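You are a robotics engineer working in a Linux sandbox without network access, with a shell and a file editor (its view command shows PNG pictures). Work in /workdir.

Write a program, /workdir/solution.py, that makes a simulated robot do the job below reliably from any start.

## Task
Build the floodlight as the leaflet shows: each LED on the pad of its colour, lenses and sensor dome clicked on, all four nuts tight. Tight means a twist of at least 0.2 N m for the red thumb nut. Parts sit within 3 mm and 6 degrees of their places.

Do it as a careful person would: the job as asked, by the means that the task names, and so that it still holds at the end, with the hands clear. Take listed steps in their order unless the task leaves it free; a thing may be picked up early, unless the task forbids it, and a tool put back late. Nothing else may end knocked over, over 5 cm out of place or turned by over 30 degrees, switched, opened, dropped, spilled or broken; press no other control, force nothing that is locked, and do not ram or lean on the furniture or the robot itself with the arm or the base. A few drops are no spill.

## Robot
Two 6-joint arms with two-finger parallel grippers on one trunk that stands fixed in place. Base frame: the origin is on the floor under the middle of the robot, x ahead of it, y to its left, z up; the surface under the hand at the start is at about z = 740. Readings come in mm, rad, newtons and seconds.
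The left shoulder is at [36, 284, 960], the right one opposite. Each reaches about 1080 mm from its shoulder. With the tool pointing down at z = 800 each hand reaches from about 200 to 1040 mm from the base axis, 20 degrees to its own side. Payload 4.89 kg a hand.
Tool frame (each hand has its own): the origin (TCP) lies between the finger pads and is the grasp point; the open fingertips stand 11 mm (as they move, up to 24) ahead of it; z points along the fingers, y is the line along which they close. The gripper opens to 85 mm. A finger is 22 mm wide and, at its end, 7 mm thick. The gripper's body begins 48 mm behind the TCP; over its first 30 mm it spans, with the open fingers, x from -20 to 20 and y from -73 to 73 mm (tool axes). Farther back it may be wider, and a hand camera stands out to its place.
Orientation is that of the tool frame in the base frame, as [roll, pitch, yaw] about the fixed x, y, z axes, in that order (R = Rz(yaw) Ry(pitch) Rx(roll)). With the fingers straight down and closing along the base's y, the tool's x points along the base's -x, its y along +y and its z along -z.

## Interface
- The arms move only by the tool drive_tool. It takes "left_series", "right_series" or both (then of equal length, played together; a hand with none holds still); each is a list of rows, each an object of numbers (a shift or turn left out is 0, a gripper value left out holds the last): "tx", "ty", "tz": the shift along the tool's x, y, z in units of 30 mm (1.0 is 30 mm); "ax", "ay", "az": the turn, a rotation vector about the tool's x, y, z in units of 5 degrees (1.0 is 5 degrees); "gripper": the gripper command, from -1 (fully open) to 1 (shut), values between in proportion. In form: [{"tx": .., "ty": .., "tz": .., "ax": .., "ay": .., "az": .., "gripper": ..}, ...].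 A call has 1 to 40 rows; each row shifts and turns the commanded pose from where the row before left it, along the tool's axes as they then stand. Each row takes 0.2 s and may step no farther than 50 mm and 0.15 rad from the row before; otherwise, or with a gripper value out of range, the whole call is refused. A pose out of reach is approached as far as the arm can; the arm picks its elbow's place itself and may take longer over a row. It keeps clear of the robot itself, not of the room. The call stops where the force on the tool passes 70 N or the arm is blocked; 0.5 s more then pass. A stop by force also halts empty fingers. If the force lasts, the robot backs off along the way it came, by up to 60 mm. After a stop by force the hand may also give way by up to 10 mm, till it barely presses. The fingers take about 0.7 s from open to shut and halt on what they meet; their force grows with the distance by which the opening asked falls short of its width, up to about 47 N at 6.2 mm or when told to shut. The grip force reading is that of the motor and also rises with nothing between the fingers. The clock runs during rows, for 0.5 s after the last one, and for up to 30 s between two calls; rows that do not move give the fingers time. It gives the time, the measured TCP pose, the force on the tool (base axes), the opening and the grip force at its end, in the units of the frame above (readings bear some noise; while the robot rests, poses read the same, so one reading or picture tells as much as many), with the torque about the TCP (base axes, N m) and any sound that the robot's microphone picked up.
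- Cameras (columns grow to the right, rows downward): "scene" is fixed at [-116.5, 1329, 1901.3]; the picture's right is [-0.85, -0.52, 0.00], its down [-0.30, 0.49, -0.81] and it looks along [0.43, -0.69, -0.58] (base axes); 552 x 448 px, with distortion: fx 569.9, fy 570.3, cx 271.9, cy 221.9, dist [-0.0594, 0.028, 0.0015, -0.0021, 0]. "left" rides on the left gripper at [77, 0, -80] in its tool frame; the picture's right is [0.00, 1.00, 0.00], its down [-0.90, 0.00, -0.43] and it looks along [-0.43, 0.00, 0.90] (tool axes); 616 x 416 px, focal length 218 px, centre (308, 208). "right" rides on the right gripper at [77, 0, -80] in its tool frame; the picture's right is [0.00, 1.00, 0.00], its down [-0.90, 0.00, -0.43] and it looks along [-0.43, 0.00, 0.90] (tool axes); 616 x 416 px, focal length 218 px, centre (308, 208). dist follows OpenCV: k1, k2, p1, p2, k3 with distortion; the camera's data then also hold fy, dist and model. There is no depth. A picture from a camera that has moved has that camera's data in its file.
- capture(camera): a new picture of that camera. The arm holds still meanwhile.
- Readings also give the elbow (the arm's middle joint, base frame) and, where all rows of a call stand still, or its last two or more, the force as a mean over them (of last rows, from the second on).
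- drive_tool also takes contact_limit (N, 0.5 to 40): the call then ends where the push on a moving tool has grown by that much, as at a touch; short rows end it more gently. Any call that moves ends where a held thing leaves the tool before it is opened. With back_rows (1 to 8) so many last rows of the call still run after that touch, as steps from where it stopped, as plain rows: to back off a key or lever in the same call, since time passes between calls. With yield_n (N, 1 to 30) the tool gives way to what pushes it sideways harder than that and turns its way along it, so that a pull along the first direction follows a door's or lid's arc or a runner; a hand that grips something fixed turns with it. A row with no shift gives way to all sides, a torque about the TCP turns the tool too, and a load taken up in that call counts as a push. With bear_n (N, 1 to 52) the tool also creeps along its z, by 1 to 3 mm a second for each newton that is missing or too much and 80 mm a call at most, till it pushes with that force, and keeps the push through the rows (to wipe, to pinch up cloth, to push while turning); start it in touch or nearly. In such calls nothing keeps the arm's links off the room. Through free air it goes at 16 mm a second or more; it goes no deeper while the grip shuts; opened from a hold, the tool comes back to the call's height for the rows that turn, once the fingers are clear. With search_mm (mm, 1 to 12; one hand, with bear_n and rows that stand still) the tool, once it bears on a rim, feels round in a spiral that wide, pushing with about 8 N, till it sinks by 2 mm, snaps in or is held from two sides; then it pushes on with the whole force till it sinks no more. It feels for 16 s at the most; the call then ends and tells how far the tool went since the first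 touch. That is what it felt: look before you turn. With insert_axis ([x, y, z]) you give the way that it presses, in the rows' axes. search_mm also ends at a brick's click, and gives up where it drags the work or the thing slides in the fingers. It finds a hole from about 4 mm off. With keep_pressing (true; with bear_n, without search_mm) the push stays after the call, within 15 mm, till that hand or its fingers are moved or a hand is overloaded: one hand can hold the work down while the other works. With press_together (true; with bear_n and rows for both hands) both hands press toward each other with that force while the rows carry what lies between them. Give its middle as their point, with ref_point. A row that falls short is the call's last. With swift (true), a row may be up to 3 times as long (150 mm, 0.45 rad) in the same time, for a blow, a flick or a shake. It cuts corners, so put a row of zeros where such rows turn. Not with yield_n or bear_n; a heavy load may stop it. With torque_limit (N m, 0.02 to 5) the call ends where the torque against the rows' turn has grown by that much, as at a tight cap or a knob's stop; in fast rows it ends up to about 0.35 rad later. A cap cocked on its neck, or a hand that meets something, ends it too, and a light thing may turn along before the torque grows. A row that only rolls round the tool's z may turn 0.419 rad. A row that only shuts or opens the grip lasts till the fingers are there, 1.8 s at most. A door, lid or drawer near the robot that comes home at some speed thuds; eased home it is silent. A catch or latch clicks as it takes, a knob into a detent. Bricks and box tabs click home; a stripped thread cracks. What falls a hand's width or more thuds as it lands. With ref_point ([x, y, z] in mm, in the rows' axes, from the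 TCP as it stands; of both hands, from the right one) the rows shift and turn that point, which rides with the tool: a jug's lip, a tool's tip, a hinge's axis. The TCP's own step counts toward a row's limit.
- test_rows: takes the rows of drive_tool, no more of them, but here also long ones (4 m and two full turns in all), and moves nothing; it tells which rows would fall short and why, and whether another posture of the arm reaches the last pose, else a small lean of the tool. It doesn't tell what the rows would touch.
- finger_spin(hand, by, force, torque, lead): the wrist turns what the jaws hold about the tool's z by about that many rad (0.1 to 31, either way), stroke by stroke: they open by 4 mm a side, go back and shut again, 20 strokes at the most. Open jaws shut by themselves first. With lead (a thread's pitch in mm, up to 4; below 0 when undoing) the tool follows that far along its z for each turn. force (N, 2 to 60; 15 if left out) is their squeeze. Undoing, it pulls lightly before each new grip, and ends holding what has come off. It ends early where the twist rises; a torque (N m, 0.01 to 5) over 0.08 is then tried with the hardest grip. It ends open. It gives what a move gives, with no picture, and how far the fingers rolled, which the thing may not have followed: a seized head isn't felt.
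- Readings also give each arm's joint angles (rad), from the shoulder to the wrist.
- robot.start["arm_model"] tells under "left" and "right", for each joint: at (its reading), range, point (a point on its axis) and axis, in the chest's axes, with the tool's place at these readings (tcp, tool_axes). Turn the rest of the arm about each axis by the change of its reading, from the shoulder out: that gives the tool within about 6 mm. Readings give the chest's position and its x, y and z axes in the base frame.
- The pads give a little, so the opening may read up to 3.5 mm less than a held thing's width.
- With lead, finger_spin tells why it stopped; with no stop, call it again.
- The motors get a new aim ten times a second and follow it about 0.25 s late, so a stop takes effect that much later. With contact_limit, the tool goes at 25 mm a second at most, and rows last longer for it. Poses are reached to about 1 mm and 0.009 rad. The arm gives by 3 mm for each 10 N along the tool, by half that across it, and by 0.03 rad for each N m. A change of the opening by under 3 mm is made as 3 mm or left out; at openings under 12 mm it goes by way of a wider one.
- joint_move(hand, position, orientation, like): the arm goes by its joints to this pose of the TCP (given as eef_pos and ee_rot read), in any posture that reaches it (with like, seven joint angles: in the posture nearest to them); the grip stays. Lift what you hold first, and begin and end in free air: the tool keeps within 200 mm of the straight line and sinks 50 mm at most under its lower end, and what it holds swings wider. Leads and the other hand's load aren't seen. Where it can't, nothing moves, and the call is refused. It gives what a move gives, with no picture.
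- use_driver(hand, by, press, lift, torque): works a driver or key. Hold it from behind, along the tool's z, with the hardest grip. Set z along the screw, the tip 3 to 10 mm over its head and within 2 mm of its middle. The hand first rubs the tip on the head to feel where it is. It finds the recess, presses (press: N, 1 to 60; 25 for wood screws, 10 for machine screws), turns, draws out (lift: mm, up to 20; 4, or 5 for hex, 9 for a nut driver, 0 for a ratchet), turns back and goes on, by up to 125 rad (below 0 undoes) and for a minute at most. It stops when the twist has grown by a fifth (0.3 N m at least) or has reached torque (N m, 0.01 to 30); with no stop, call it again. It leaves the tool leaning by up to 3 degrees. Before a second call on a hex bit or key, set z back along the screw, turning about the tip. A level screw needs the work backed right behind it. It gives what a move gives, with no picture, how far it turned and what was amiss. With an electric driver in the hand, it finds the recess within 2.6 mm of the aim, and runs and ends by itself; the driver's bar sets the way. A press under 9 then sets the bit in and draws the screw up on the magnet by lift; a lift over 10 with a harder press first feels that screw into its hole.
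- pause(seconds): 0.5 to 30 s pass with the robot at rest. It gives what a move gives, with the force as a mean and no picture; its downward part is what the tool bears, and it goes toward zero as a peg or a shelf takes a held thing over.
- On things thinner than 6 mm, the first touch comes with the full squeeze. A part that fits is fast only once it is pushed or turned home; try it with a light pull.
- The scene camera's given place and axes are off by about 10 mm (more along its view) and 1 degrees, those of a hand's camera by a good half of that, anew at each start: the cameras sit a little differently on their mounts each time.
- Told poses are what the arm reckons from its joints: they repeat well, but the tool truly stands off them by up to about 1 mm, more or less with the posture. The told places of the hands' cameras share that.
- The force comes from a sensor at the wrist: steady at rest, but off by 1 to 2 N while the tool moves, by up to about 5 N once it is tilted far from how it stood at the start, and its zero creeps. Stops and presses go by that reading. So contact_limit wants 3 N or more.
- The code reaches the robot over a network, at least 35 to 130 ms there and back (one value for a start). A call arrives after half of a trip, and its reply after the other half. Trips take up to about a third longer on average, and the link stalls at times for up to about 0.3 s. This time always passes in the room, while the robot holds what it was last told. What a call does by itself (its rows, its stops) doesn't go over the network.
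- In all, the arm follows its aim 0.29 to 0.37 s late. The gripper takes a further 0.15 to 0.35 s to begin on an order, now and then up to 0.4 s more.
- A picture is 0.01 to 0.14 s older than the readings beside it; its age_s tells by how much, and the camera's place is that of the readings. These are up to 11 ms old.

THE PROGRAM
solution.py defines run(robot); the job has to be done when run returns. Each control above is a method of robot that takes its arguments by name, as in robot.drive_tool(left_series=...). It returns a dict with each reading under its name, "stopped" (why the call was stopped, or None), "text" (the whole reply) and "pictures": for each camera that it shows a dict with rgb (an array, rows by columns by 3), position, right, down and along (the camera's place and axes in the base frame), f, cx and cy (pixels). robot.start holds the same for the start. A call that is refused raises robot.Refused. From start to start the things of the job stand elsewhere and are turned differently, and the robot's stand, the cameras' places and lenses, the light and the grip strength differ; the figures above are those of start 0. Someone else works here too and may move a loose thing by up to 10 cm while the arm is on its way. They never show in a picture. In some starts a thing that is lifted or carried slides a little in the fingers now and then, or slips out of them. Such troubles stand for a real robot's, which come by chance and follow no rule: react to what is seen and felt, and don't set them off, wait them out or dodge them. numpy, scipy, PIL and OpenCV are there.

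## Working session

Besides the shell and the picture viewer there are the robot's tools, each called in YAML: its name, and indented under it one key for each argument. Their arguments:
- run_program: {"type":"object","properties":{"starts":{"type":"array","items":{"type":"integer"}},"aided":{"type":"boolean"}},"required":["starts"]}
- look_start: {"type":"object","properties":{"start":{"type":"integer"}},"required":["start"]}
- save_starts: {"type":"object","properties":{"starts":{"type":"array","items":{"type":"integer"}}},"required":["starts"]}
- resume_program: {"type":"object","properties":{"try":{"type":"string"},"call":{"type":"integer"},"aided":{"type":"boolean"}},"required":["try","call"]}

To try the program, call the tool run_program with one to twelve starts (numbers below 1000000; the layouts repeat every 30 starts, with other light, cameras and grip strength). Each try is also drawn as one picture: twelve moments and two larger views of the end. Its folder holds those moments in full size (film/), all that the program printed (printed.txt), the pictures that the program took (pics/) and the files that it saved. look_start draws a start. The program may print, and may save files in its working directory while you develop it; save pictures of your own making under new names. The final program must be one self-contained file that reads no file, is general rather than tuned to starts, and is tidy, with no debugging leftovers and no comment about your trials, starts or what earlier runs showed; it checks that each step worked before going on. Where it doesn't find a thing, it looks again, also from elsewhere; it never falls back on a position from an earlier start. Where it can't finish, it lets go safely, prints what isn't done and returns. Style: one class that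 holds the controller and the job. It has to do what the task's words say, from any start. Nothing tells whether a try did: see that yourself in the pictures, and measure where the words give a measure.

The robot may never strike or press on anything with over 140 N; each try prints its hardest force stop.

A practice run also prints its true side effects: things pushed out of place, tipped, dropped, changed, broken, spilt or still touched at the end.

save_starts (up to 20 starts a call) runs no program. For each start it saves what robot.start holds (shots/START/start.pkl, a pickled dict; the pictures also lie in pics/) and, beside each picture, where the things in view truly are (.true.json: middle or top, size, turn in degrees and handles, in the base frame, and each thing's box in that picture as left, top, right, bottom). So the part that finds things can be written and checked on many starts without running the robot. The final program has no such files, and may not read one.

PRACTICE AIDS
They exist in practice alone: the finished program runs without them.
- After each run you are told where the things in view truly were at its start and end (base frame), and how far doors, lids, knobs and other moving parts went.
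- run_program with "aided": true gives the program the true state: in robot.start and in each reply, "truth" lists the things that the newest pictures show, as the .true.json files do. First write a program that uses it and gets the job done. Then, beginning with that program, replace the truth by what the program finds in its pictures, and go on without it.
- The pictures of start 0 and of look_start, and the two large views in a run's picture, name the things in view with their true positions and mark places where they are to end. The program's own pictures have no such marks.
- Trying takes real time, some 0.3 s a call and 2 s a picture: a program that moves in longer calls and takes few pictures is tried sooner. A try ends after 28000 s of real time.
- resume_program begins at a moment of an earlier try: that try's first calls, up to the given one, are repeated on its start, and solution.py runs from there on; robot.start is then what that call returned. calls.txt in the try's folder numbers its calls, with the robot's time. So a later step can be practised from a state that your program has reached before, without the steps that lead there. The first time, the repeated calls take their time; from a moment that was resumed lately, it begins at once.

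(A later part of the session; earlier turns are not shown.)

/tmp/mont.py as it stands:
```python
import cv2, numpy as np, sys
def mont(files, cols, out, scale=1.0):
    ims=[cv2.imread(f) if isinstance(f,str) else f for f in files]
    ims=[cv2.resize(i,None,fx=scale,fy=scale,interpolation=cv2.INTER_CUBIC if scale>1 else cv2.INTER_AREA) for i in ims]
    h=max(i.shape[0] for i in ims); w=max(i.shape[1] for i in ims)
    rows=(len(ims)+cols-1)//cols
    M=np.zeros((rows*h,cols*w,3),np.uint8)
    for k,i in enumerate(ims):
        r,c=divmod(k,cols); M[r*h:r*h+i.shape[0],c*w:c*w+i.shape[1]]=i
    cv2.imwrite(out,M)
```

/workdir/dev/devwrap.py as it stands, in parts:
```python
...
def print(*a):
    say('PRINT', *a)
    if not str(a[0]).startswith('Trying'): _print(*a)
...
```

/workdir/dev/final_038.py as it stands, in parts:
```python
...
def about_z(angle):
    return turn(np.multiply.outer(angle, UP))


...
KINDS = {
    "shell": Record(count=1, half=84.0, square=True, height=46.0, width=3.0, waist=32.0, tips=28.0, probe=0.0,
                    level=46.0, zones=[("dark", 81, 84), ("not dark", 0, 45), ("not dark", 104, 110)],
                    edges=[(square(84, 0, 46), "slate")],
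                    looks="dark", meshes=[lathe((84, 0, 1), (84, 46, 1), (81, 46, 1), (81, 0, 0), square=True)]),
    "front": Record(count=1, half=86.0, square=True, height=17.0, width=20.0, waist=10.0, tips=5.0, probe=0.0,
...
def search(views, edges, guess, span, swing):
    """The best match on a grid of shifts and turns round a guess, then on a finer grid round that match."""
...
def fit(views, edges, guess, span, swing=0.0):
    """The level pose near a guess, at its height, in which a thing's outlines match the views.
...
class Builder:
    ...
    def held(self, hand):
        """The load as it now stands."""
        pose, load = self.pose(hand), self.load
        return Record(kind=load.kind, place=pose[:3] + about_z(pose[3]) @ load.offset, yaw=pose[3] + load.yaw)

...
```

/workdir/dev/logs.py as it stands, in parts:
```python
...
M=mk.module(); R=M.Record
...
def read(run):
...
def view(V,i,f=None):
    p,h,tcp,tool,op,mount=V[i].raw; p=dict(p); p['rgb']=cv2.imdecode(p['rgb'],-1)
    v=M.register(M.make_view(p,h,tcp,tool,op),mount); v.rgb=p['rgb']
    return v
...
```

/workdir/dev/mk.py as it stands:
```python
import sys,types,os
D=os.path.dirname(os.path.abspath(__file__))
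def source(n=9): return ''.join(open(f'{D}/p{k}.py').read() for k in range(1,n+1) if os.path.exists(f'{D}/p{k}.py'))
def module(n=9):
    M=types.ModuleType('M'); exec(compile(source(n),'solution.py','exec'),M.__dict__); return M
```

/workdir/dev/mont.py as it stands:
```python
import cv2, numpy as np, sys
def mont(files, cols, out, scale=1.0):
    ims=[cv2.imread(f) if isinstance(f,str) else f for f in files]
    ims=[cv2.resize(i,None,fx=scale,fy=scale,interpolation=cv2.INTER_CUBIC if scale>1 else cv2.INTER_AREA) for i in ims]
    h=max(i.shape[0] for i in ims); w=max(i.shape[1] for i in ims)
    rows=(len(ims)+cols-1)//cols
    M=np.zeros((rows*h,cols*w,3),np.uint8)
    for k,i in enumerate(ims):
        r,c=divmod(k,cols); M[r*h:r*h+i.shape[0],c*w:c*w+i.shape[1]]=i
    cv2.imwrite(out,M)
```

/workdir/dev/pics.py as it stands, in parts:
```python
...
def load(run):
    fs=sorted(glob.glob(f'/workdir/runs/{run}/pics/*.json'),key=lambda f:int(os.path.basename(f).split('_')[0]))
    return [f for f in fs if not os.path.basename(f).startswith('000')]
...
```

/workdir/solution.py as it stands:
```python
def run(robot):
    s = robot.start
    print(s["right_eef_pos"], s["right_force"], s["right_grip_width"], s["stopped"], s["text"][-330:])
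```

```bash
cd /workdir && cp dev/final_038.py solution.py; cd dev; export OMP_NUM_THREADS=1 OPENBLAS_NUM_THREADS=1
cat > t_sink.py <<'E'
import glob,re,sys,os,pickle,numpy as np,logs
from logs import M,R
rows=[]
for d in sorted(x for a in sys.argv[2:] for x in glob.glob(f'/workdir/runs/{a}*')):
    if not glob.glob(d+'/log*.pkl'): continue
    L=open(d+'/trace.txt').read().split('\n'); V=logs.read(os.path.basename(d))[0]
    for i,l in enumerate(L):
        if l.startswith('> set_in'):
            name=re.search(r"'(\w+)'",l)[1]; dr=[m for m in L[i:i+5] if 'drift' in m]
            h=next((float(q.split()[2]) for q in L[i:i+14] if q.startswith('< feel')),None)
            if not dr or h is None or name in M.LARGE: continue
            a,b=map(int,dr[0].split()[1:3]); m=re.match(r'< load (\[.*\]) (\S+)',L[i-1]); off,ly=np.array(eval(m[1])),float(m[2]); out=[]
            if b not in V or a not in V: continue
            for k in (a,b):
                v=logs.view(V,k); yaw=np.arctan2(-v.tool[0,1],v.tool[1,1]); held=R(place=v.tcp+M.about_z(yaw)@off,yaw=yaw+ly)
                s=M.fit([v],M.KINDS[name].edges,held,7); e=(s.place-held.place)@M.about_z(yaw); out+=[e[0],e[1],s.score]
            rows.append((d[-12:],name,a,float(dr[0].split()[3]),h,*out))
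pickle.dump(rows,open(sys.argv[1],'wb'))
E
(python t_sink.py s1.pkl 022 024 026 &  python t_sink.py s2.pkl 027 028 032 037; wait); python - <<'E'
import pickle,numpy as np,glob,re,collections
rows=pickle.load(open('s1.pkl','rb'))+pickle.load(open('s2.pkl','rb')); np.set_printoptions(precision=1,suppress=True,linewidth=200)
for k in 'cool warm reflector lens nut dome'.split():
    r=np.array([x[3:] for x in rows if x[1]==k]); h0=np.median(r[:,1])
    print(k,len(r),'h0 %.1f'%h0,'pick x',np.percentile(r[:,2],[1,50,99]),'hover x',np.percentile(r[:,5],[1,5,50,95,99]),'score',np.percentile(r[:,7],[1,50])*100)
    print('   (drift,dh,x)',' '.join('(%.1f %.1f %.1f)'%(x[0],x[1]-h0,x[5]) for x in r if abs(x[5])>1.5 or x[0]>1.9)[:420])
c=collections.Counter()
for f in sorted(glob.glob('../runs/0[23]*/trace.txt')):
    L=open(f).read().split('\n'); kind=None
    for i,l in enumerate(L):
        if l.startswith('> set_in'): kind=re.search(r"'(\w+)'",l)[1]
        if 'search_mm' in l:
            res=next((m[:7] if m[0]=='!' else m for m in L[i:i+90] if m.startswith(('!','< check'))),'?')
            c[kind,l.split('hand): ')[-1][:22] if 'hand)' in l else '-',res]+=1
print(sorted(c.items()))
E
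```

```text
cool 95 h0 0.3 pick x [-1.1 -0.2  0.8] hover x [-2.6 -1.2 -0.3  0.4  0.8] score [54.8 85.3]
   (drift,dh,x) (5.0 3.8 -2.6) (5.2 -0.2 -1.4) (2.0 2.7 -3.3) (2.8 6.0 -1.8) (5.0 0.0 -1.3)
warm 86 h0 1.9 pick x [-0.7 -0.2  0.6] hover x [-1.1 -0.9 -0.2  0.4  0.4] score [55.5 88.7]
   (drift,dh,x) (2.2 0.9 -1.5)
reflector 177 h0 0.0 pick x [-1.4 -0.1  1.6] hover x [-3.3 -1.5 -0.4  1.   3.9] score [29.1 44.9]
   (drift,dh,x) (0.0 -0.1 6.3) (0.0 5.1 2.4) (0.0 -0.0 -2.5) (0.0 0.2 -1.6) (0.0 -0.0 -1.6) (3.0 4.1 3.2) (0.0 0.0 -7.0) (0.0 4.7 -1.8) (0.0 -0.0 -1.5) (0.0 4.9 -1.7) (0.0 -4.5 -1.6) (0.0 4.5 -5.8) (0.0 -0.3 6.2) (0.0 -0.0 1.9) (0.0 5.0 1.7)
lens 162 h0 1.2 pick x [-0.3  0.   1.3] hover x [-6.3 -5.6 -0.5  0.5  1.4] score [37.1 59.3]
   (drift,dh,x) (0.0 0.1 -5.2) (5.5 -0.7 2.5) (4.2 3.5 -4.5) (0.1 0.1 -1.5) (0.2 -0.1 -4.9) (0.0 -0.1 -5.1) (0.2 -0.3 -4.2) (0.2 0.1 -1.5) (0.2 0.2 -5.5) (0.2 0.2 -4.7) (0.0 -0.1 -4.7) (0.2 0.3 -5.6) (0.0 -0.1 -6.5) (0.2 -0.1 -3.9) (0.0 0.4 -5.4) (0.2 0.1 -6.1) (0.0 -0.0 -5.3) (0.2 0.2 -4.5) (0.0 0.2 -5.5) (0.0 0.2 -5.5) (0.0 0.2 -6.0) (0.0 -0.2 -5.1) (0.2 0.2 -5.8) (0.0 0.1 -5.3) (0.0 -0.1 -4.7) (0.2 -0.3 -5.6) (0.2 -0.0 -1.5) (0.2
nut 153 h0 6.2 pick x [-0.6  0.   1.9] hover x [-1.6 -0.4  0.2  0.8  1.3] score [60.1 77.6]
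   (drift,dh,x) (5.5 6.2 -3.3) (2.2 -0.1 0.3) (3.5 3.6 -2.4) (0.2 4.8 2.1)
dome 30 h0 0.8 pick x [-5.5  0.5  2.4] hover x [-1.8 -1.5  0.1  0.9  1.1] score [69.9 80.8]
   (drift,dh,x) (0.5 9.5 -1.8) (1.0 9.9 -1.6) (2.0 -0.8 1.2)
[(('cool', '-', '! set_i'), 1), (('cool', '-', '< check True'), 1), (('cool', 'it sank and bears agai', '< check True'), 5), (('cool', 'it sank and bears agai', '?'), 5), (('dome', '-', '< check True'), 1), (('dome', 'it sank and bears agai', '?'), 3), (('front', '-', '! set_i'), 2), (('front', 'it sank and bears agai', '< check True'), 1), (('nut', 'it sank and bears agai', '! set_i'), 1), (('nut', 'it sank and bears agai', '< check True'), 1), (('nut', 'it sank and bears agai', '?'), 5), (('reflector', '-', '! check'), 3), (('reflector', '-', '< check True'), 2), (('reflector', '-', '?'), 1), (('reflector', 'it sank and bears agai', '< check True'), 3), (('reflector', 'it sank and bears agai', '?'), 3), (('warm', '-', '! check'), 1), (('warm', '-', '?'), 3), (('warm', 'it sank and bears agai', '! feel '), 1), (('warm', 'it sank and bears agai', '! set_i'), 2), (('warm', 'it sank and bears agai', '< check True'), 4), (('warm', 'it sank and bears agai', '?'), 6)]
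```

```bash
cd /workdir/dev; python - <<'E'
import glob,re,numpy as np
pos=lambda l: np.array(eval(re.search(r'(\[[^\]]*\]) F',l)[1]))
for f in sorted(glob.glob('../runs/0[23]*/trace.txt')):
    L=open(f).read().split('\n'); kind=None
    for i,l in enumerate(L):
        if l.startswith('> set_in'): kind=re.search(r"'(\w+)'",l)[1]
        if l.startswith('> feel'): p=np.array(eval(re.search(r'\[.*\]',l)[0]))
        if 'search_mm' in l and 'two sides' in l:
            a,b=pos(L[i-1]),pos(l); nxt=[m for m in L[i:i+60] if m.startswith(('!','< feel'))][:1]
            print(f[8:11],kind[:4],'%.1f>%.1f'%(a[2]-p[2],b[2]-p[2]),'xy%.1f'%np.hypot(*(b-p[:3])[:2]),nxt[0][2:12] if nxt else '',end=' | ')
E
```

```text
(no output)
```

```bash
cd /workdir && cmp solution.py dev/final_038.py && echo same && wc solution.py && awk 'length>120' solution.py | wc -l && grep -n "^class \|^def run\|open(\|print(" solution.py
```

```text
same
 1803 11120 92455 solution.py
0
1060:class Builder:
1767:                print(f"Trying again: {trouble}.")
1791:            print("The floodlight is built.")
1794:            print(f"Stopped: {trouble}. Not fitted: {missing}.")
1799:                print(f"Trouble while taking the hands clear: {trouble}.")
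1802:def run(robot):
```

```bash
cd /workdir/dev && cat p6.py
```

```text
    # ------------------------------------------------------------ taking and moving parts

    def grasps_of(self, parts, leans, *but):
        """The ways of either hand to take one of these parts, the best first; some others may be thought away."""
        found = [grasp for part in parts for hand in SIDE
                 for grasp in grasps(hand, part, leans, self.obstacles(part, *but), self.room.table, self.tried)]
        return sorted(found, key=lambda g: np.linalg.norm(g.part.place - self.base.place) / 150 - g.merit)

    def forget(self, part):
        self.loose, self.gone = [other for other in self.loose if other is not part], part

    def take_aim(self, grasp):
        """Looks at an upright part closely. Gives the grasp's pose for it as it stands, or None if it has moved."""
        part, kind = grasp.part, KINDS[grasp.part.kind]
        seen = fit([self.look(grasp.hand)], kind.edges, part, 14, 0.15 if kind.square else 0.0)
        if seen.score < SOUND_MATCH:
            if part.confirmed:
                return grasp.pose
            self.forget(part)
            raise RuntimeError(f"the {part.kind} part is not where it was")
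        shifted, turned = np.linalg.norm(seen.place - part.place), seen.yaw - part.yaw
        along = turned * flat_sided(part.kind)
        pose = np.r_[seen.place + about_z(along) @ (grasp.pose[:3] - part.place), grasp.pose[3:] + [along, 0]]
        part.place, part.yaw = seen.place, seen.yaw
        return pose if shifted + abs(turned) * kind.half < 5 else None

    def pick(self, grasp):
        """Takes a part. Gives False if it stands too far off for this grasp."""
        hand, part, kind = grasp.hand, grasp.part, KINDS[grasp.part.kind]
        self.travel(hand, raised(grasp.pose, grasp.lift), grasp.opening)
        free = self.lower(hand, raised(grasp.pose, grasp.lift))
        pose = grasp.pose if is_stray(part) or not free else self.take_aim(grasp)
        if pose is None:
            return False
        self.forget(part)
        self.tried.append(pose)
        if free:
            self.settle(hand, raised(pose, grasp.lift))
        short, width = (7, min(kind.width, kind.height)) if is_stray(part) else (2, kind.width)
        if not (free and self.lower(hand, pose) or self.pose(hand)[2] < pose[2] + short):
            raise RuntimeError(f"the fingers met something on the way to the {part.kind} part")
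        asked = width - 3 if part.kind == "reflector" and not is_stray(part) else max(width - 10, 0)
        least = max(width - 4.5, asked + 0.7)
        self.grip(hand, asked)
        if not least < self.opening(hand) < kind.width + 2:
            self.grip(hand, grasp.opening)
            raise RuntimeError(f"the fingers did not close on the {part.kind} part")
        self.load = changed(hold(grasp, self.pose(hand)), part=part, least=least, view=self.look(hand))
        self.gone, self.fast = None, False
        if is_stray(part):
            self.turn_up(hand, grasp.swing)
        return True

    def turn_up(self, hand, swing):
        """Lifts a stray part gently, since it may be caught on something, and swings it toward upright."""
        pose = self.pose(hand)
        if not self.follow(hand, spaced([pose, raised(pose, 20)], 5)[1:], contact_limit=10):
            self.let_go(hand)
            raise RuntimeError(f"the {self.gone.kind} part is caught on something")
        if swing:
            self.travel(hand, raised(pose, 35))
            self.travel(hand, self.pose(hand) + [0, 0, 0, 0, swing])

    def held(self, hand):
        """The load as it now stands."""
        pose, load = self.pose(hand), self.load
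        return Record(kind=load.kind, place=pose[:3] + about_z(pose[3]) @ load.offset, yaw=pose[3] + load.yaw)

    def slide(self, hand, view):
        """How far a large load has shifted along the pads and turned between them, as a change of pose."""
        held, along = self.held(hand), about_z(self.pose(hand)[3])[:, 0]
        seen = fit([view], KINDS[held.kind].edges[:1], held, 7, 0.0 if flat_sided(held.kind) else 0.15)
        return np.r_[along * ((seen.place - held.place) @ along), seen.yaw - held.yaw, 0] * (seen.score > SOUND_MATCH)

    def let_go(self, hand):
        self.gone, self.load = self.held(hand), None
        self.grip(hand, KINDS[self.gone.kind].width + 8)

    def free_pose(self, hand, takers, keep_out):
        """A pose that sets the load on a free spot of the table where one of these hands can take it."""
        kind, radius, table = KINDS[self.load.kind], extent(self.load.kind), self.room.table
        obstacles = self.obstacles() + keep_out
        spots = box(np.arange(max(380, self.room.xs[0] + radius + 30), 900, 15), np.arange(-405, 420, 15), [table])
        room = clearance(np.c_[spots, np.full(len(spots), radius)][:, None], obstacles)
        upright = np.c_[spots + UP * 100, np.zeros((len(spots), 2))]
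        excess = np.min([posture(taker, upright).excess * (SIDE[taker] * spots[:, 1] > radius - CROSSING)
                         for taker in takers], axis=0)
        spare_room, spare_reach = (80, 200) if is_stray(self.load.part) else (35, 70)
        cost = (np.linalg.norm(spots - self.pose(hand)[:3], axis=1) - 12 * np.minimum(room, spare_room)
                + 3 * np.maximum(excess, -spare_reach))
        for index in np.argsort(cost):
            if excess[index] < -25 and room[index] > kind.half - radius:
                yaws = np.radians(np.arange(0, 360, 15))
                poses = tool_poses(hand, self.load, spots[index], yaws)
                shapes = [outline_discs(changed(self.load, place=spots[index], yaw=yaw)) for yaw in yaws]
                merit = merits(hand, poses, 40, kind.width + 10, obstacles, table)
                merit[clearance(np.array(shapes), obstacles) < 3] = -np.inf
                if np.isfinite(merit.max()):
                    return poses[merit.argmax()]
        raise RuntimeError(f"there is no room to put the {self.load.kind} part down")

    def put_down(self, hand, takers, keep_out=()):
        """Sets the load on the table. It goes back on the list if it is known to stand upright there."""
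        pose, upright = self.free_pose(hand, takers, list(keep_out)), not is_stray(self.load.part)
        self.travel(hand, pose)
        height, idle = self.feel(hand, pose, 8)
        self.ease(hand, idle)
        self.let_go(hand)
        if upright and abs(height) < 2.5:
            self.gone.place[2] = self.room.table
            self.loose, self.gone = self.loose + [changed(self.gone, confirmed=False)], None
        self.rise(hand)

    def push_aside(self, part):
        """Pushes a part to where it has more room. Tells whether there was a way to."""
        push = max((shove(hand, part, self.obstacles(part), self.room.table) for hand in SIDE), key=lambda p: p.merit)
        if np.isinf(push.merit):
            return False
        self.travel(push.hand, push.line[0], 0)
        self.forget(part)
        if self.lower(push.hand, push.line[0]):
            self.lower(push.hand, push.line[-1])
        self.rise(push.hand)
        return True

    def make_room(self, part, keep_out):
        """Frees a part that no hand can take: moves a neighbour, pushes the part, or gives up a fitted neighbour."""
        def apart(other):
            return np.linalg.norm((other.place - part.place)[:2]) - extent(other.kind)

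        (x, y, _), reach = part.place, KINDS[part.kind].half + 100
        near = sorted((other for other in self.loose if other is not part and apart(other) < reach), key=apart)
        if self.grasps_of([part], LEANS, *near):
            for other in sorted(near, key=lambda other: not self.grasps_of([part], LEANS, other)):
                if self.grasps_of([other], LEANS):
                    yard = block(self.room.table + 1, (x - reach, x + reach), (y - reach, y + reach))
                    return self.shift_aside([other], SIDE, [*keep_out, *yard])
        if self.push_aside(part):
            return
        slot = min(self.exposed_slots(), key=lambda slot: apart(self.seat(slot)), default=None)
        if slot is None or apart(self.seat(slot)) > 60:
            self.forget(part)
            raise RuntimeError(f"no hand can take the {part.kind} part")
        slot.done, self.gone = False, self.seat(slot)

    def shift_aside(self, parts, takers, keep_out=()):
        """Moves one of these parts to a free spot, or works toward that."""
        ways = self.grasps_of(parts, LEANS)
        if not ways:
            self.make_room(parts[0], keep_out)
        elif self.pick(ways[0]):
            self.put_down(ways[0].hand, takers, keep_out)

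    def clear_surroundings(self):
        """Moves away the nuts and the dome where the floodlight, once it has grown, would keep the hands from them."""
        self.account()
        tower = self.obstacles(*self.loose) + prisms(self.base, [square(PLATE_HALF + 3, 0, STUD_TOP)])
        for part in [part for part in self.loose if part.kind in ("nut", "dome")]:
            if not any(grasps(hand, part, [0.0], tower, self.room.table) for hand in SIDE):
                if self.grasps_of([part], LEANS):
                    self.shift_aside([part], SIDE)
                    self.account()

    def pull_base(self):
        """Draws the base toward the robot by its lip until a hand reaches each stud with some reach to spare."""
        def shortfall():
            seats = [self.seat(slot) for slot in self.slots if slot.kind == "nut"]
            return next((way for way in range(-10, 150, 2) if all(
                self.takers(changed(seat, place=seat.place - [way, 0, 0])) for seat in seats)), 150) + 10

        for _ in range(2 * TRIES):
            self.account()
            way, (x, y, _) = shortfall(), self.base.place
            if way <= 6:
                return
            track = block(self.room.table + 1, (x - PLATE_HALF - way - 8, x), (y - PLATE_HALF - 5, y + PLATE_HALF + 5))
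            in_way = [part for part in self.loose if clearance(outline_discs(part), track) < 0]
            if in_way:
                self.shift_aside(in_way[:1], SIDE, track)
                continue
            hand = "left" if y > 0 else "right"
            hook = placed(np.array([10 - LIP_INSIDE, 0, PLATE_TOP + 1.5 + tip_length(0)]), self.base)
            pose = unwound(hand, [*hook, self.base.yaw - SIDE[hand] * QUARTER, 0])
            self.travel(hand, pose, 0)
            if self.lower(hand, raised(pose, 10)):
                self.settle(hand, raised(pose, 10))
                self.lower(hand, pose)
                self.follow(hand, spaced([pose, pose - [way + 4, 0, 0, 0, 0]], 4)[1:], contact_limit=25)
                self.base.place[0] += self.pose(hand)[0] - pose[0] + 4
                self.follow(hand, [self.pose(hand) + [3, 0, 0, 0, 0]])
            self.sight(hand, self.slots[0])
        raise RuntimeError("the base stays out of reach")

    # ------------------------------------------------------------ fitting parts

    def bring(self, slot):
        """Takes a part upright with a hand that reaches a slot's seat with it, and sets it there."""
        for _ in range(TRIES):
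            self.account()
            self.inspect(slot.step)
            seat, parts = self.seat(slot), [part for part in self.loose if part.kind == slot.kind]
            takers = self.takers(seat)
            grasp = next((g for g in self.grasps_of(parts, [0.0]) if (g.hand in takers or slot.kind == "shell")
                          and self.entry(g.hand, seat, hold(g, g.pose)) is not None), None)
            if grasp is None:
                self.shift_aside(parts, takers)
                continue
            seat = self.sight(grasp.hand, slot)
            self.inspect(slot.step)
            if self.pick(grasp):
                return self.set_in(grasp.hand, seat)
        raise RuntimeError(f"no {slot.kind} part could be taken")

    def set_in(self, hand, seat):
        """Lets the load down on its seat, feels for the way in if it rests too high, and lets go."""
        name, fits = seat.kind, SEATS[seat.kind]
        pose = self.entry(hand, seat, self.load)
        if pose is None:
            raise RuntimeError(f"the {hand} hand does not reach the seat of the {name} part")
        self.travel(hand, raised(pose, fits.entry))
        view = self.look(hand)
        inside = fits.loose + min(SLIDE_PER_PIXEL * drift(self.load.view, view, self.load.part), 3)
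        if name in LARGE:
            pose -= self.slide(hand, view)
        height, idle = self.feel(hand, pose, fits.entry)
        for options in ({}, {"search_mm": 3}):
            if inside < height < fits.entry:
                self.press(hand, idle, [10], **options)
                height = self.pose(hand)[2] - pose[2]
        if not (-3 < height < inside + 1.5 or self.fast):
            raise RuntimeError(f"the {name} part does not go into its seat")
        if name in CLICKING:
            self.press(hand, idle, (15, 25, 35))
        self.ease(hand, idle)
        if name == "nut":
            self.gone, self.load = self.held(hand), None
            self.screw_down(hand, pose)
        else:
            self.let_go(hand)

    def screw_down(self, hand, seated):
        """Spins a nut down its stud until the twist has risen to the torque."""
        for _ in range(TRIES):
            self.note(self.robot.finger_spin(hand=hand, by=31, lead=THREAD_PITCH, torque=NUT_TORQUE))
            self.aim[hand], self.fast = self.frame(hand), self.stopped_by("torque")
            if self.reading["stopped"] or self.pose(hand)[2] < seated[2] - 2:
                return

    def probe(self, part):
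        """Feels with the fingertips by how much a part's top is too high. Gives that and the idle force."""
        kind, felt = KINDS[part.kind], []
        for aside in (82.5 * SIDE[self.busy], -82.5 * SIDE[self.busy]) if part.kind == "shell" else (0.0,):
            spot = changed(part, place=placed(np.array([0, aside, 0]), part))
            hand = min(self.takers(spot) or SIDE, key=lambda hand: hand != self.busy)
            pose = np.r_[spot.place + UP * (kind.height + tip_length(kind.probe)), self.base.yaw, 0]
            self.travel(hand, pose, kind.probe)
            felt.append(self.feel(hand, pose, 4))
        return max(felt, key=lambda touch: abs(touch[0]))

    def fasten(self, hand, part, height, idle):
        """With the fingertips on a part that is in its seat: presses it home, or takes a nut anew and tightens it."""
        if part.kind in CLICKING:
            return self.press(hand, idle, (20, 30, 40, 47, 52))
        kind = KINDS[part.kind]
        seated = np.r_[part.place + UP * (kind.tips + tip_length(kind.width)), self.base.yaw, 0]
        self.travel(hand, seated, kind.width + 10)
        if self.lower(hand, raised(seated, max(height, 0))):
            self.screw_down(hand, seated)

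    def check(self, slot):
        """Looks at a part that has been set in, feels its height and makes it fast. Tells whether it is home."""
        name, view = slot.kind, self.look_over(self.busy, slot)
        self.find_base([view], slot, 14, SOUND_MATCH)
        part = seat = self.seat(slot)
        seen = fit([view], seated_edges(name), seat, 10, 0.1 if KINDS[name].square else 0.0)
        if seen.score > SOUND_MATCH:
            part = changed(seen, kind=name)
        elif not self.fast:
            return False
        height, idle = self.probe(part)
        seen = fit([view], seated_edges(name), changed(part, place=part.place + UP * height), 6)
        centred = np.linalg.norm((seen.place - seat.place)[:2]) < (3 if name == "nut" else 1.5)
        inside = -2.5 < height < (SEATS[name].loose + 0.8 if centred else HOME)
        if inside and (name == "nut" and height > HOME + 1 or name in (*CLICKING, "nut") and not self.fast):
            self.fasten(self.busy, part if name in CLICKING else seat, height, idle)
            height, _ = self.probe(part)
        self.rise(self.busy)
        home = -2.5 < height < HOME + self.fast and (self.fast or name != "nut")
        if inside and name == "nut" and not home:
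            raise RuntimeError("the nut is on its stud, but not tight")
        return home

    def inspect(self, step):
        """Checks the fitted parts that are in doubt, and that all steps before this one still stand."""
        for slot in self.exposed_slots():
            if slot.doubted:
                self.fast = False
                slot.done, slot.doubted = self.check(slot), False
                if not slot.done:
                    self.gone = self.seat(slot)
                    self.account()
        if self.next_slot().step < step:
            raise RuntimeError(f"a {self.next_slot().kind} part has to be fitted anew")

    def fill_next(self):
        """Fits the next part; one that has left the hand close to its seat may be there already."""
        slot, gone = self.next_slot(), self.gone
        if not (gone and gone.kind == slot.kind and np.linalg.norm((gone.place - self.seat(slot).place)[:2]) < 40):
            self.clear_surroundings()
            self.bring(slot)
        if not self.check(slot):
            self.account()
            raise RuntimeError(f"the {slot.kind} part did not sit right")
        slot.done, slot.doubted, self.gone = True, False, None

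    # ------------------------------------------------------------ the job

    def make_safe(self):
        """Puts down what is held and lifts the hand clear."""
        if self.load:
            self.put_down(self.busy, [self.busy])
        if self.busy:
            self.rise(self.busy)

    def attempt(self, action, *arguments):
        """Does a step, and does it again if it goes wrong; every other time after a new look at the table."""
        for failures in range(TRIES):
            try:
                self.make_safe()
                if self.loose and failures in range(2, TRIES, 2):
                    self.take_stock()
                return action(*arguments)
            except (RuntimeError, ValueError, self.robot.Refused) as trouble:
                print(f"Trying again: {trouble}.")
                self.doubt()
        raise RuntimeError("the step failed each time")

    def build(self):
        self.get_bearings()
        self.attempt(self.pull_base)
        for _ in range(len(self.slots) + TRIES):
            self.attempt(self.fill_next)
            if not self.open_slots():
                return
        raise RuntimeError("the parts do not stay in their seats")

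    def withdraw(self):
        """Lets down whatever is still held right where it is, and takes the hand out of the way."""
        if self.load:
            self.lower(self.busy, raised(self.pose(self.busy), -150))
            self.let_go(self.busy)
        if self.busy:
            self.park(self.busy)

    def run(self):
        try:
            self.build()
            print("The floodlight is built.")
        except RuntimeError as trouble:
            missing = ", ".join(slot.kind for slot in self.open_slots()) or "all parts"
            print(f"Stopped: {trouble}. Not fitted: {missing}.")
        for action in (self.make_safe, self.withdraw):
            try:
                action()
            except (RuntimeError, self.robot.Refused) as trouble:
                print(f"Trouble while taking the hands clear: {trouble}.")


def run(robot):
    Builder(robot).run()
```

```bash
cd /workdir/dev && cat p5.py
```

```text
# ---------------------------------------------------------------- the controller and the job

TABLE = 740.0
SURVEY = [(480, 330, 0.0), (480, 110, 0.0), (600, -10, 0.0), (720, 110, 0.0), (800, 250, 0.15), (720, 330, 0.0)]
SURVEY_SHIFTS = [(0, 0), (45, 40), (-50, -40), (-45, 45), (40, -45)]
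ROUND_THE_BASE = [(0, 0, 150, 0.0, 0.0), (0, 0, 150, 1.75, 0.0), (-20, 40, 240, 0.87, 0.0),
                  (-20, -40, 240, -0.87, 0.0), (0, 0, 150, -1.75, 0.0), (-70, 0, 150, 0.0, 0.6)]
LOOK_HEIGHT = 160.0
SLIDE_PER_PIXEL = 0.75
NUT_TORQUE = 0.3
TRIES = 10


class Builder:
    """Drives the arms and builds the floodlight. A step that goes wrong raises RuntimeError.

    A part is either fitted, on the list of loose ones, the load, or gone: out of the hand, and not looked at since.
    """

    def __init__(self, robot):
        self.robot, self.reading = robot, robot.start
        self.bias = {hand: np.zeros(3) for hand in SIDE}
        self.aim = {hand: self.frame(hand) for hand in SIDE}
        self.mount = {hand: np.zeros(6) for hand in SIDE}
        self.scans = dict.fromkeys(SIDE, 0)
        self.room = Record(table=TABLE, ys=(-2000, 2000), leaflet=None)
        self.base = self.load = self.gone = self.busy = None
        self.slots, self.loose, self.tried = [], [], []
        self.fast = False

    # ------------------------------------------------------------ readings

    def frame(self, hand):
        return Record(place=self.reading[hand + "_eef_pos"] - self.bias[hand],
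                      axes=Rotation.from_euler("xyz", self.reading[hand + "_ee_rot"]).as_matrix())

    def pose(self, hand):
        frame = self.frame(hand)
        yaw = np.arctan2(-frame.axes[0, 1], frame.axes[1, 1])
        return unwound(hand, [*frame.place, yaw, np.arcsin(frame.axes[:, 2] @ about_z(yaw)[:, 0])])

    def opening(self, hand):
        return self.reading[hand + "_grip_width"]

    def push(self, hand):
        return self.reading[hand + "_force"][2]

    def stopped_by(self, words):
        return words in str(self.reading["stopped"])

    def note(self, reply):
        self.reading = reply
        self.fast |= "snap" in str(reply.get("heard"))

    def look(self, hand):
        frame = self.frame(hand)
        picture = self.robot.capture(camera=hand)["pictures"][hand]
        picture = {**picture, "position": picture["position"] - self.bias[hand]}
        return register(make_view(picture, hand, frame.place, frame.axes, self.opening(hand)), self.mount[hand])

    # ------------------------------------------------------------ motion

    def drive(self, hand, rows, **options):
        self.note(self.robot.drive_tool(**{hand + "_series": rows}, **options))

    def track(self, hand, aim, stopped):
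        """Reckons the commanded pose, from which the next rows start, out of the aim and the reading."""
        frame = self.frame(hand)
        shift, swing = frame.place - aim.place, Rotation.from_matrix(aim.axes.T @ frame.axes).as_rotvec()
        self.aim[hand] = Record(place=frame.place if stopped or np.abs(shift).max() > 3 else aim.place + 0.6 * shift,
                                axes=frame.axes if np.abs(swing).max() > 0.02 else aim.axes @ turn(0.15 * swing))

    def follow(self, hand, poses, **options):
        """Drives the tool through poses, a row for each. Tells whether it got to the end."""
        aim, rows = self.aim[hand], []
        for pose in poses:
            goal = Record(place=pose[:3], axes=tool_axes(*pose[3:]))
            shift = (goal.place - aim.place) @ aim.axes / 30
            swing = Rotation.from_matrix(aim.axes.T @ goal.axes).as_rotvec(degrees=True) / 5
            rows.append(dict(zip(("tx", "ty", "tz", "ax", "ay", "az"), map(float, [*shift, *swing]))))
            aim = goal
        for first in range(0, len(rows), 40):
            self.drive(hand, rows[first:first + 40], **options)
            if self.reading["stopped"]:
                break
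        self.track(hand, aim, self.reading["stopped"])
        self.check_load(hand)
        return not self.reading["stopped"] and np.linalg.norm(self.frame(hand).place - aim.place) < 12

    def check_load(self, hand):
        if self.load and (self.stopped_by("left the tool") or self.opening(hand) < self.load.least):
            self.let_go(hand)
            raise RuntimeError(f"the {self.gone.kind} part has slipped out of the fingers")

    def grip(self, hand, opening):
        self.drive(hand, [{"gripper": float(np.clip(1 - 2 * opening / 85, -1, 1))}])

    def hurdles(self):
        """What a travelling hand stays over, allowing for loose parts wherever they may lie by now."""
        if self.load:
            return block(self.room.table + 5) + self.things() + [
                np.add(row, [0, 0, 0, 0, 0, WANDER, -5]) for part in self.loose for row in prisms(part, bodies(part))]
        tallest = max([KINDS[slot.kind].height for slot in self.open_slots()], default=0.0)
        things = block(self.room.table + (STUD_TOP + 14 + KINDS[self.gone.kind].height if self.gone else tallest))
        if self.base:
            things += prisms(self.base, [square(PLATE_HALF + 3, 0, STUD_TOP + 14)])
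        return things + (self.things() if self.room.leaflet else [])

    def travel(self, hand, goal, opening=None):
        """Takes a hand through free air to a pose or over it, once the other hand is out of the way.

        A large load that may hang askew is carried by feel, and higher after a touch.
        """
        if self.busy not in (None, hand):
            self.park(self.busy)
        self.busy = hand
        if opening is not None and abs(opening - self.opening(hand)) > 1.5:
            self.rise(hand)
            self.grip(hand, opening)
        for _ in range(3):
            path = route(hand, self.pose(hand), unwound(hand, goal), self.opening(hand), self.load, self.hurdles(),
                         self.room)
            by_feel = {"contact_limit": 7} if self.load and self.load.sag > SAG else {}
            if self.follow(hand, path, **by_feel):
                return
            if self.load and self.load.sag:
                self.load.sag = min(self.load.sag + SAG, 6 * SAG)
            elif not self.stopped_by("left the tool"):
                break
        raise RuntimeError(f"the {hand} arm did not get to its goal: {self.reading['stopped']}")

    def rise(self, hand):
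        """Lifts a hand straight up until it is over all that stands near."""
        pose, hurdles = self.pose(hand), self.hurdles()
        height = max(headroom(discs(hand, pose, opening, self.load), hurdles, 14, 6) for opening in (0, 85))
        if height:
            self.travel(hand, raised(pose, height + 4))

    def park(self, hand):
        self.travel(hand, [430, 360 * SIDE[hand], self.room.table + 310, 0, 0])
        self.busy = None

    def lower(self, hand, pose, step=5.0):
        """Goes to a pose slowly, stopping at a touch. Tells whether it got there."""
        return self.follow(hand, spaced([self.pose(hand), pose], step)[1:], contact_limit=4)

    def settle(self, hand, pose):
        """Gets to a pose exactly; the hop upward takes the servos out of their dead band."""
        for _ in range(4):
            miss = self.pose(hand) - pose
            if np.linalg.norm(miss[:2]) < 0.4 and abs(miss[2]) < 1.5 and np.abs(miss[3:]).max() < 0.006:
                return
            self.follow(hand, [raised(pose, 3), pose])

    def feel(self, hand, pose, height):
        """Comes down on a pose from a height. Gives how far over it the tool met something, and the idle force."""
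        if not self.lower(hand, raised(pose, height)):
            return self.pose(hand)[2] - pose[2], self.push(hand) - 8
        self.settle(hand, raised(pose, height))
        idle = self.push(hand)
        self.lower(hand, raised(pose, -4), 1.5)
        return self.pose(hand)[2] - pose[2], idle

    def ease(self, hand, idle):
        """Takes the push off the tool without leaving what it rests on."""
        for _ in range(3):
            push = self.push(hand) - idle
            if push > 4:
                self.drive(hand, [{"tz": float(-0.3 * (push - 2) / 30)}])
        self.track(hand, self.aim[hand], True)

    def press(self, hand, idle, forces, **options):
        """Pushes down harder and harder till something clicks or the tool sinks on without a click."""
        start = self.pose(hand)[2]
        for force in forces:
            if not self.fast and self.pose(hand)[2] > start - 3:
                self.drive(hand, [{}] * 4, bear_n=force, **options)
        if options:
            self.aim[hand] = self.frame(hand)
        self.ease(hand, idle)
        self.check_load(hand)

    # ------------------------------------------------------------ what stands where

    def open_slots(self):
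        return [slot for slot in self.slots if not slot.done]

    def next_slot(self):
        """Within a step of the leaflet, the slots that are hardest to reach come first."""
        return min(self.open_slots(), key=lambda slot: (slot.step, -slot.middle[0]))

    def exposed_slots(self):
        """The slots whose parts sit loosely, with nothing on top."""
        return [slot for slot in self.slots if slot.done and slot.kind in (*LEDS, "reflector") and any(
            other.step == slot.step + 1 and (other.middle == slot.middle).all() for other in self.open_slots())]

    def doubt(self):
        for slot in self.slots:
            slot.doubted = True

    def seat(self, slot):
        """A slot's part as it is to sit."""
        place = placed(np.r_[slot.middle, SEATS[slot.kind].seat], self.base)
        return Record(kind=slot.kind, place=place, yaw=self.base.yaw)

    def fitted(self):
        return [self.seat(slot) for slot in self.slots if slot.done]

    def top_edges(self, slot):
        """The edges of what now lies on top at a slot."""
        names = [other.kind for other in self.slots if other.done and (other.middle == slot.middle).all()]
        return moved(fitted_edges(names[-1]) if slot.done else slot.under, slot.middle)

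    def things(self, *but):
        """Prisms round all that stands on the table, save some parts."""
        parts = [part for part in self.loose + self.fitted() if not any(part is other for other in but)]
        return (prisms(self.base, base_bodies()) + leaflet_prisms(self.room)
                + [row for part in parts for row in prisms(part, bodies(part))])

    def obstacles(self, *but):
        """All that a hand may meet when it comes down, save some parts."""
        return self.things(*but) + block(3000, ys=(-2000, self.room.ys[0]))

    def entry(self, hand, seat, load):
        """The best pose from which a hand can set its load on a seat, or None."""
        poses = tool_poses(hand, load, seat.place, seat.yaw + QUARTER * np.arange(4))
        merit = merits(hand, poses, SEATS[seat.kind].entry + 4, KINDS[seat.kind].width + 10,
                       leaflet_prisms(self.room), self.room.table)
        return poses[merit.argmax()] if np.isfinite(merit.max()) else None

    def takers(self, seat):
        """The hands that reach a seat."""
        kind = KINDS[seat.kind]
        load = Record(kind=seat.kind, offset=-UP * (kind.tips + tip_length(kind.width)), yaw=0.0, lean=0.0)
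        return [hand for hand in SIDE if self.entry(hand, seat, load) is not None]

    # ------------------------------------------------------------ getting to know the table

    def scan(self, hand):
        """Views of a hand's half of the table, from other places each time."""
        dx, dy = SURVEY_SHIFTS[self.scans[hand] % len(SURVEY_SHIFTS)]
        self.scans[hand] += 1
        views = []
        for x, y, lean in SURVEY:
            self.travel(hand, [x + dx, (y + dy) * SIDE[hand], self.room.table + 270, 0, lean], 85)
            views.append(self.look(hand))
        return views

    def scan_all(self):
        return [view for hand in sorted(SIDE, key=lambda hand: hand != self.busy) for view in self.scan(hand)]

    def calibrate_hand(self, hand):
        """Scans with a hand, and finds on the base the errors of its height and its camera's mount. Gives the views."""
        views, about = self.scan(hand), np.array([750, 0, self.room.table])
        guesses = [find_pads(register(view, np.zeros(6), 12), about, 300) for view in views]
        guess = max(filter(None, guesses), key=lambda found: found.score, default=None)
        if guess is None:
            raise RuntimeError("the base is not in sight")
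        middle = np.array([min(guess.place[0] + 10, 770), guess.place[1], self.room.table, 0, 0])
        for offset in ROUND_THE_BASE:
            self.travel(hand, middle + offset)
            views.append(self.look(hand))
        base = calibrate(views, guess, self.room.table)
        if base is None:
            raise RuntimeError("the views of the base do not agree")
        self.base = base
        error = UP * self.touch_plate(hand)
        self.bias[hand] += error
        self.aim[hand].place = self.aim[hand].place - error
        views = [changed(view, told_place=view.told_place - error, tcp=view.tcp - error) for view in views]
        self.base = calibrate(views, base, self.room.table) or base
        self.mount[hand] = self.base.mount
        return [register(view, self.mount[hand]) for view in views]

    def touch_plate(self, hand):
        """By how much a hand feels the base's plate too high, before its two near pads."""
        spot = placed(np.array([-PAD_PITCH - 30, 0, PLATE_TOP + tip_length(0)]), self.base)
        pose = unwound(hand, [*spot, self.base.yaw - SIDE[hand] * QUARTER, 0])
        self.travel(hand, pose, 0)
        height, _ = self.feel(hand, pose, 8)
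        self.rise(hand)
        if abs(height) > 3.5:
            raise RuntimeError("the base's plate is not felt where it is seen")
        return height

    def make_out_room(self, views):
        room = find_room(views, self.room.table)
        if room is None:
            views += self.scan_all()
            raise RuntimeError("the table and the leaflet cannot be made out")
        self.room = room

    def get_bearings(self):
        for hand in SIDE:
            self.attempt(self.park, hand)
        views = [view for hand in SIDE for view in self.attempt(self.calibrate_hand, hand)]
        self.slots = leaflet_slots(self.base.pads)
        self.attempt(self.make_out_room, views)
        self.loose = find_parts(views, self.room, self.base, KINDS)

    # ------------------------------------------------------------ looking again

    def look_round(self, spot):
        """Close views of a spot from all sides."""
        hand = max(SIDE, key=lambda hand: SIDE[hand] * spot[1] + 60 * (hand == self.busy))
        views = []
        for yaw in posture(hand, np.r_[spot, 0, 0]).heading + np.linspace(-2.4, 2.4, 5):
            x, y, _ = spot - about_z(yaw) @ [60, 0, 0]
            self.travel(hand, [max(x, 330), y, self.room.table + 140, yaw, 0], 85)
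            views.append(self.look(hand))
        return views

    def look_for(self, name, spot):
        """The best match near a spot for a part that is not on the list."""
        for _ in range(2):
            part = find_again(self.look_round(spot), name, spot, self.loose + self.fitted(), self.room, self.base)
            if part.score < LEAST_SCORE or np.linalg.norm((part.place - spot)[:2]) < 60:
                break
            spot = part.place
        return part

    def leads(self, name):
        """Where a missing part may be: where it was last, then wherever a scan shows its looks."""
        if self.gone and self.gone.kind == name:
            yield self.gone.place
        views = unexplained(self.scan_all(), name, self.loose + self.fitted(), self.room, self.base)
        middle, span = np.mean([self.room.xs, self.room.ys], axis=1), np.ptp(self.room.ys) / 2
        yield from blobs(views, name, middle, span, self.room.table, 6, 110)

    def track_down(self, name):
        """A missing part: the first sure match, or else the best of all."""
        matches = []
        for spot in self.leads(name):
            matches.append(self.look_for(name, spot))
            if matches[-1].score > SURE_SCORE:
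                break
        if not any(match.score > LEAST_SCORE for match in matches):
            raise RuntimeError(f"a {name} part is not in sight")
        return max(matches, key=lambda match: match.score)

    def take_stock(self):
        """Strikes those parts off the list that are not where it says."""
        seen = find_parts(self.scan_all(), self.room, self.base, KINDS)
        self.loose = [part for part in self.loose if is_stray(part) or any(
            other.kind == part.kind and np.linalg.norm(other.place - part.place) < 10 for other in seen)]

    def account(self):
        """Finds the parts that are missing from the list, and sets those that lie askew upright on the table."""
        for _ in range(TRIES):
            counts = Counter(slot.kind for slot in self.open_slots()) - Counter(part.kind for part in self.loose)
            strays = [part for part in self.loose if is_stray(part)]
            if counts:
                self.loose.append(self.track_down(self.gone.kind if self.gone else next(iter(counts))))
                self.gone = None
            elif strays:
                self.shift_aside(strays, SIDE)
            else:
                return
        raise RuntimeError("a part does not stay upright")

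    def look_over(self, hand, slot):
        self.travel(hand, [*self.seat(slot).place[:2], self.room.table + LOOK_HEIGHT, self.base.yaw, 0], 0)
        return self.look(hand)

    def find_base(self, views, slot, span, least):
        """Finds the base anew by what lies on top while a slot is being filled. Tells whether it did."""
        shown = [s for s in self.slots if s.step == slot.step or s.kind in ("front", "nut") and s.done]
        base = fit(views, [edge for s in shown for edge in self.top_edges(s)], self.base, span, span / 200)
        if base.score > least:
            self.base.place[:2], self.base.yaw = base.place[:2], base.yaw
        return base.score > least

    def sight(self, hand, slot):
        """A slot's seat as a hand's camera shows it. If it looks wrong, the fitted parts are in doubt."""
        view = self.look_over(hand, slot)
        if not self.find_base([view], slot, 14, SOUND_MATCH):
            if not self.find_base(self.look_round(self.base.place)[::2], slot, 110, 0.5):
                raise RuntimeError("the base is not where it was")
            view = self.look_over(hand, slot)
        seat = self.seat(slot)
        under = fit([view], slot.under, Record(place=np.r_[seat.place[:2], self.room.table], yaw=seat.yaw), 1.5)
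        if under.score < SOUND_MATCH:
            self.doubt()
        elif np.linalg.norm((under.place - seat.place)[:2]) < 2.5:
            seat.place[:2] = under.place[:2]
        return seat
```

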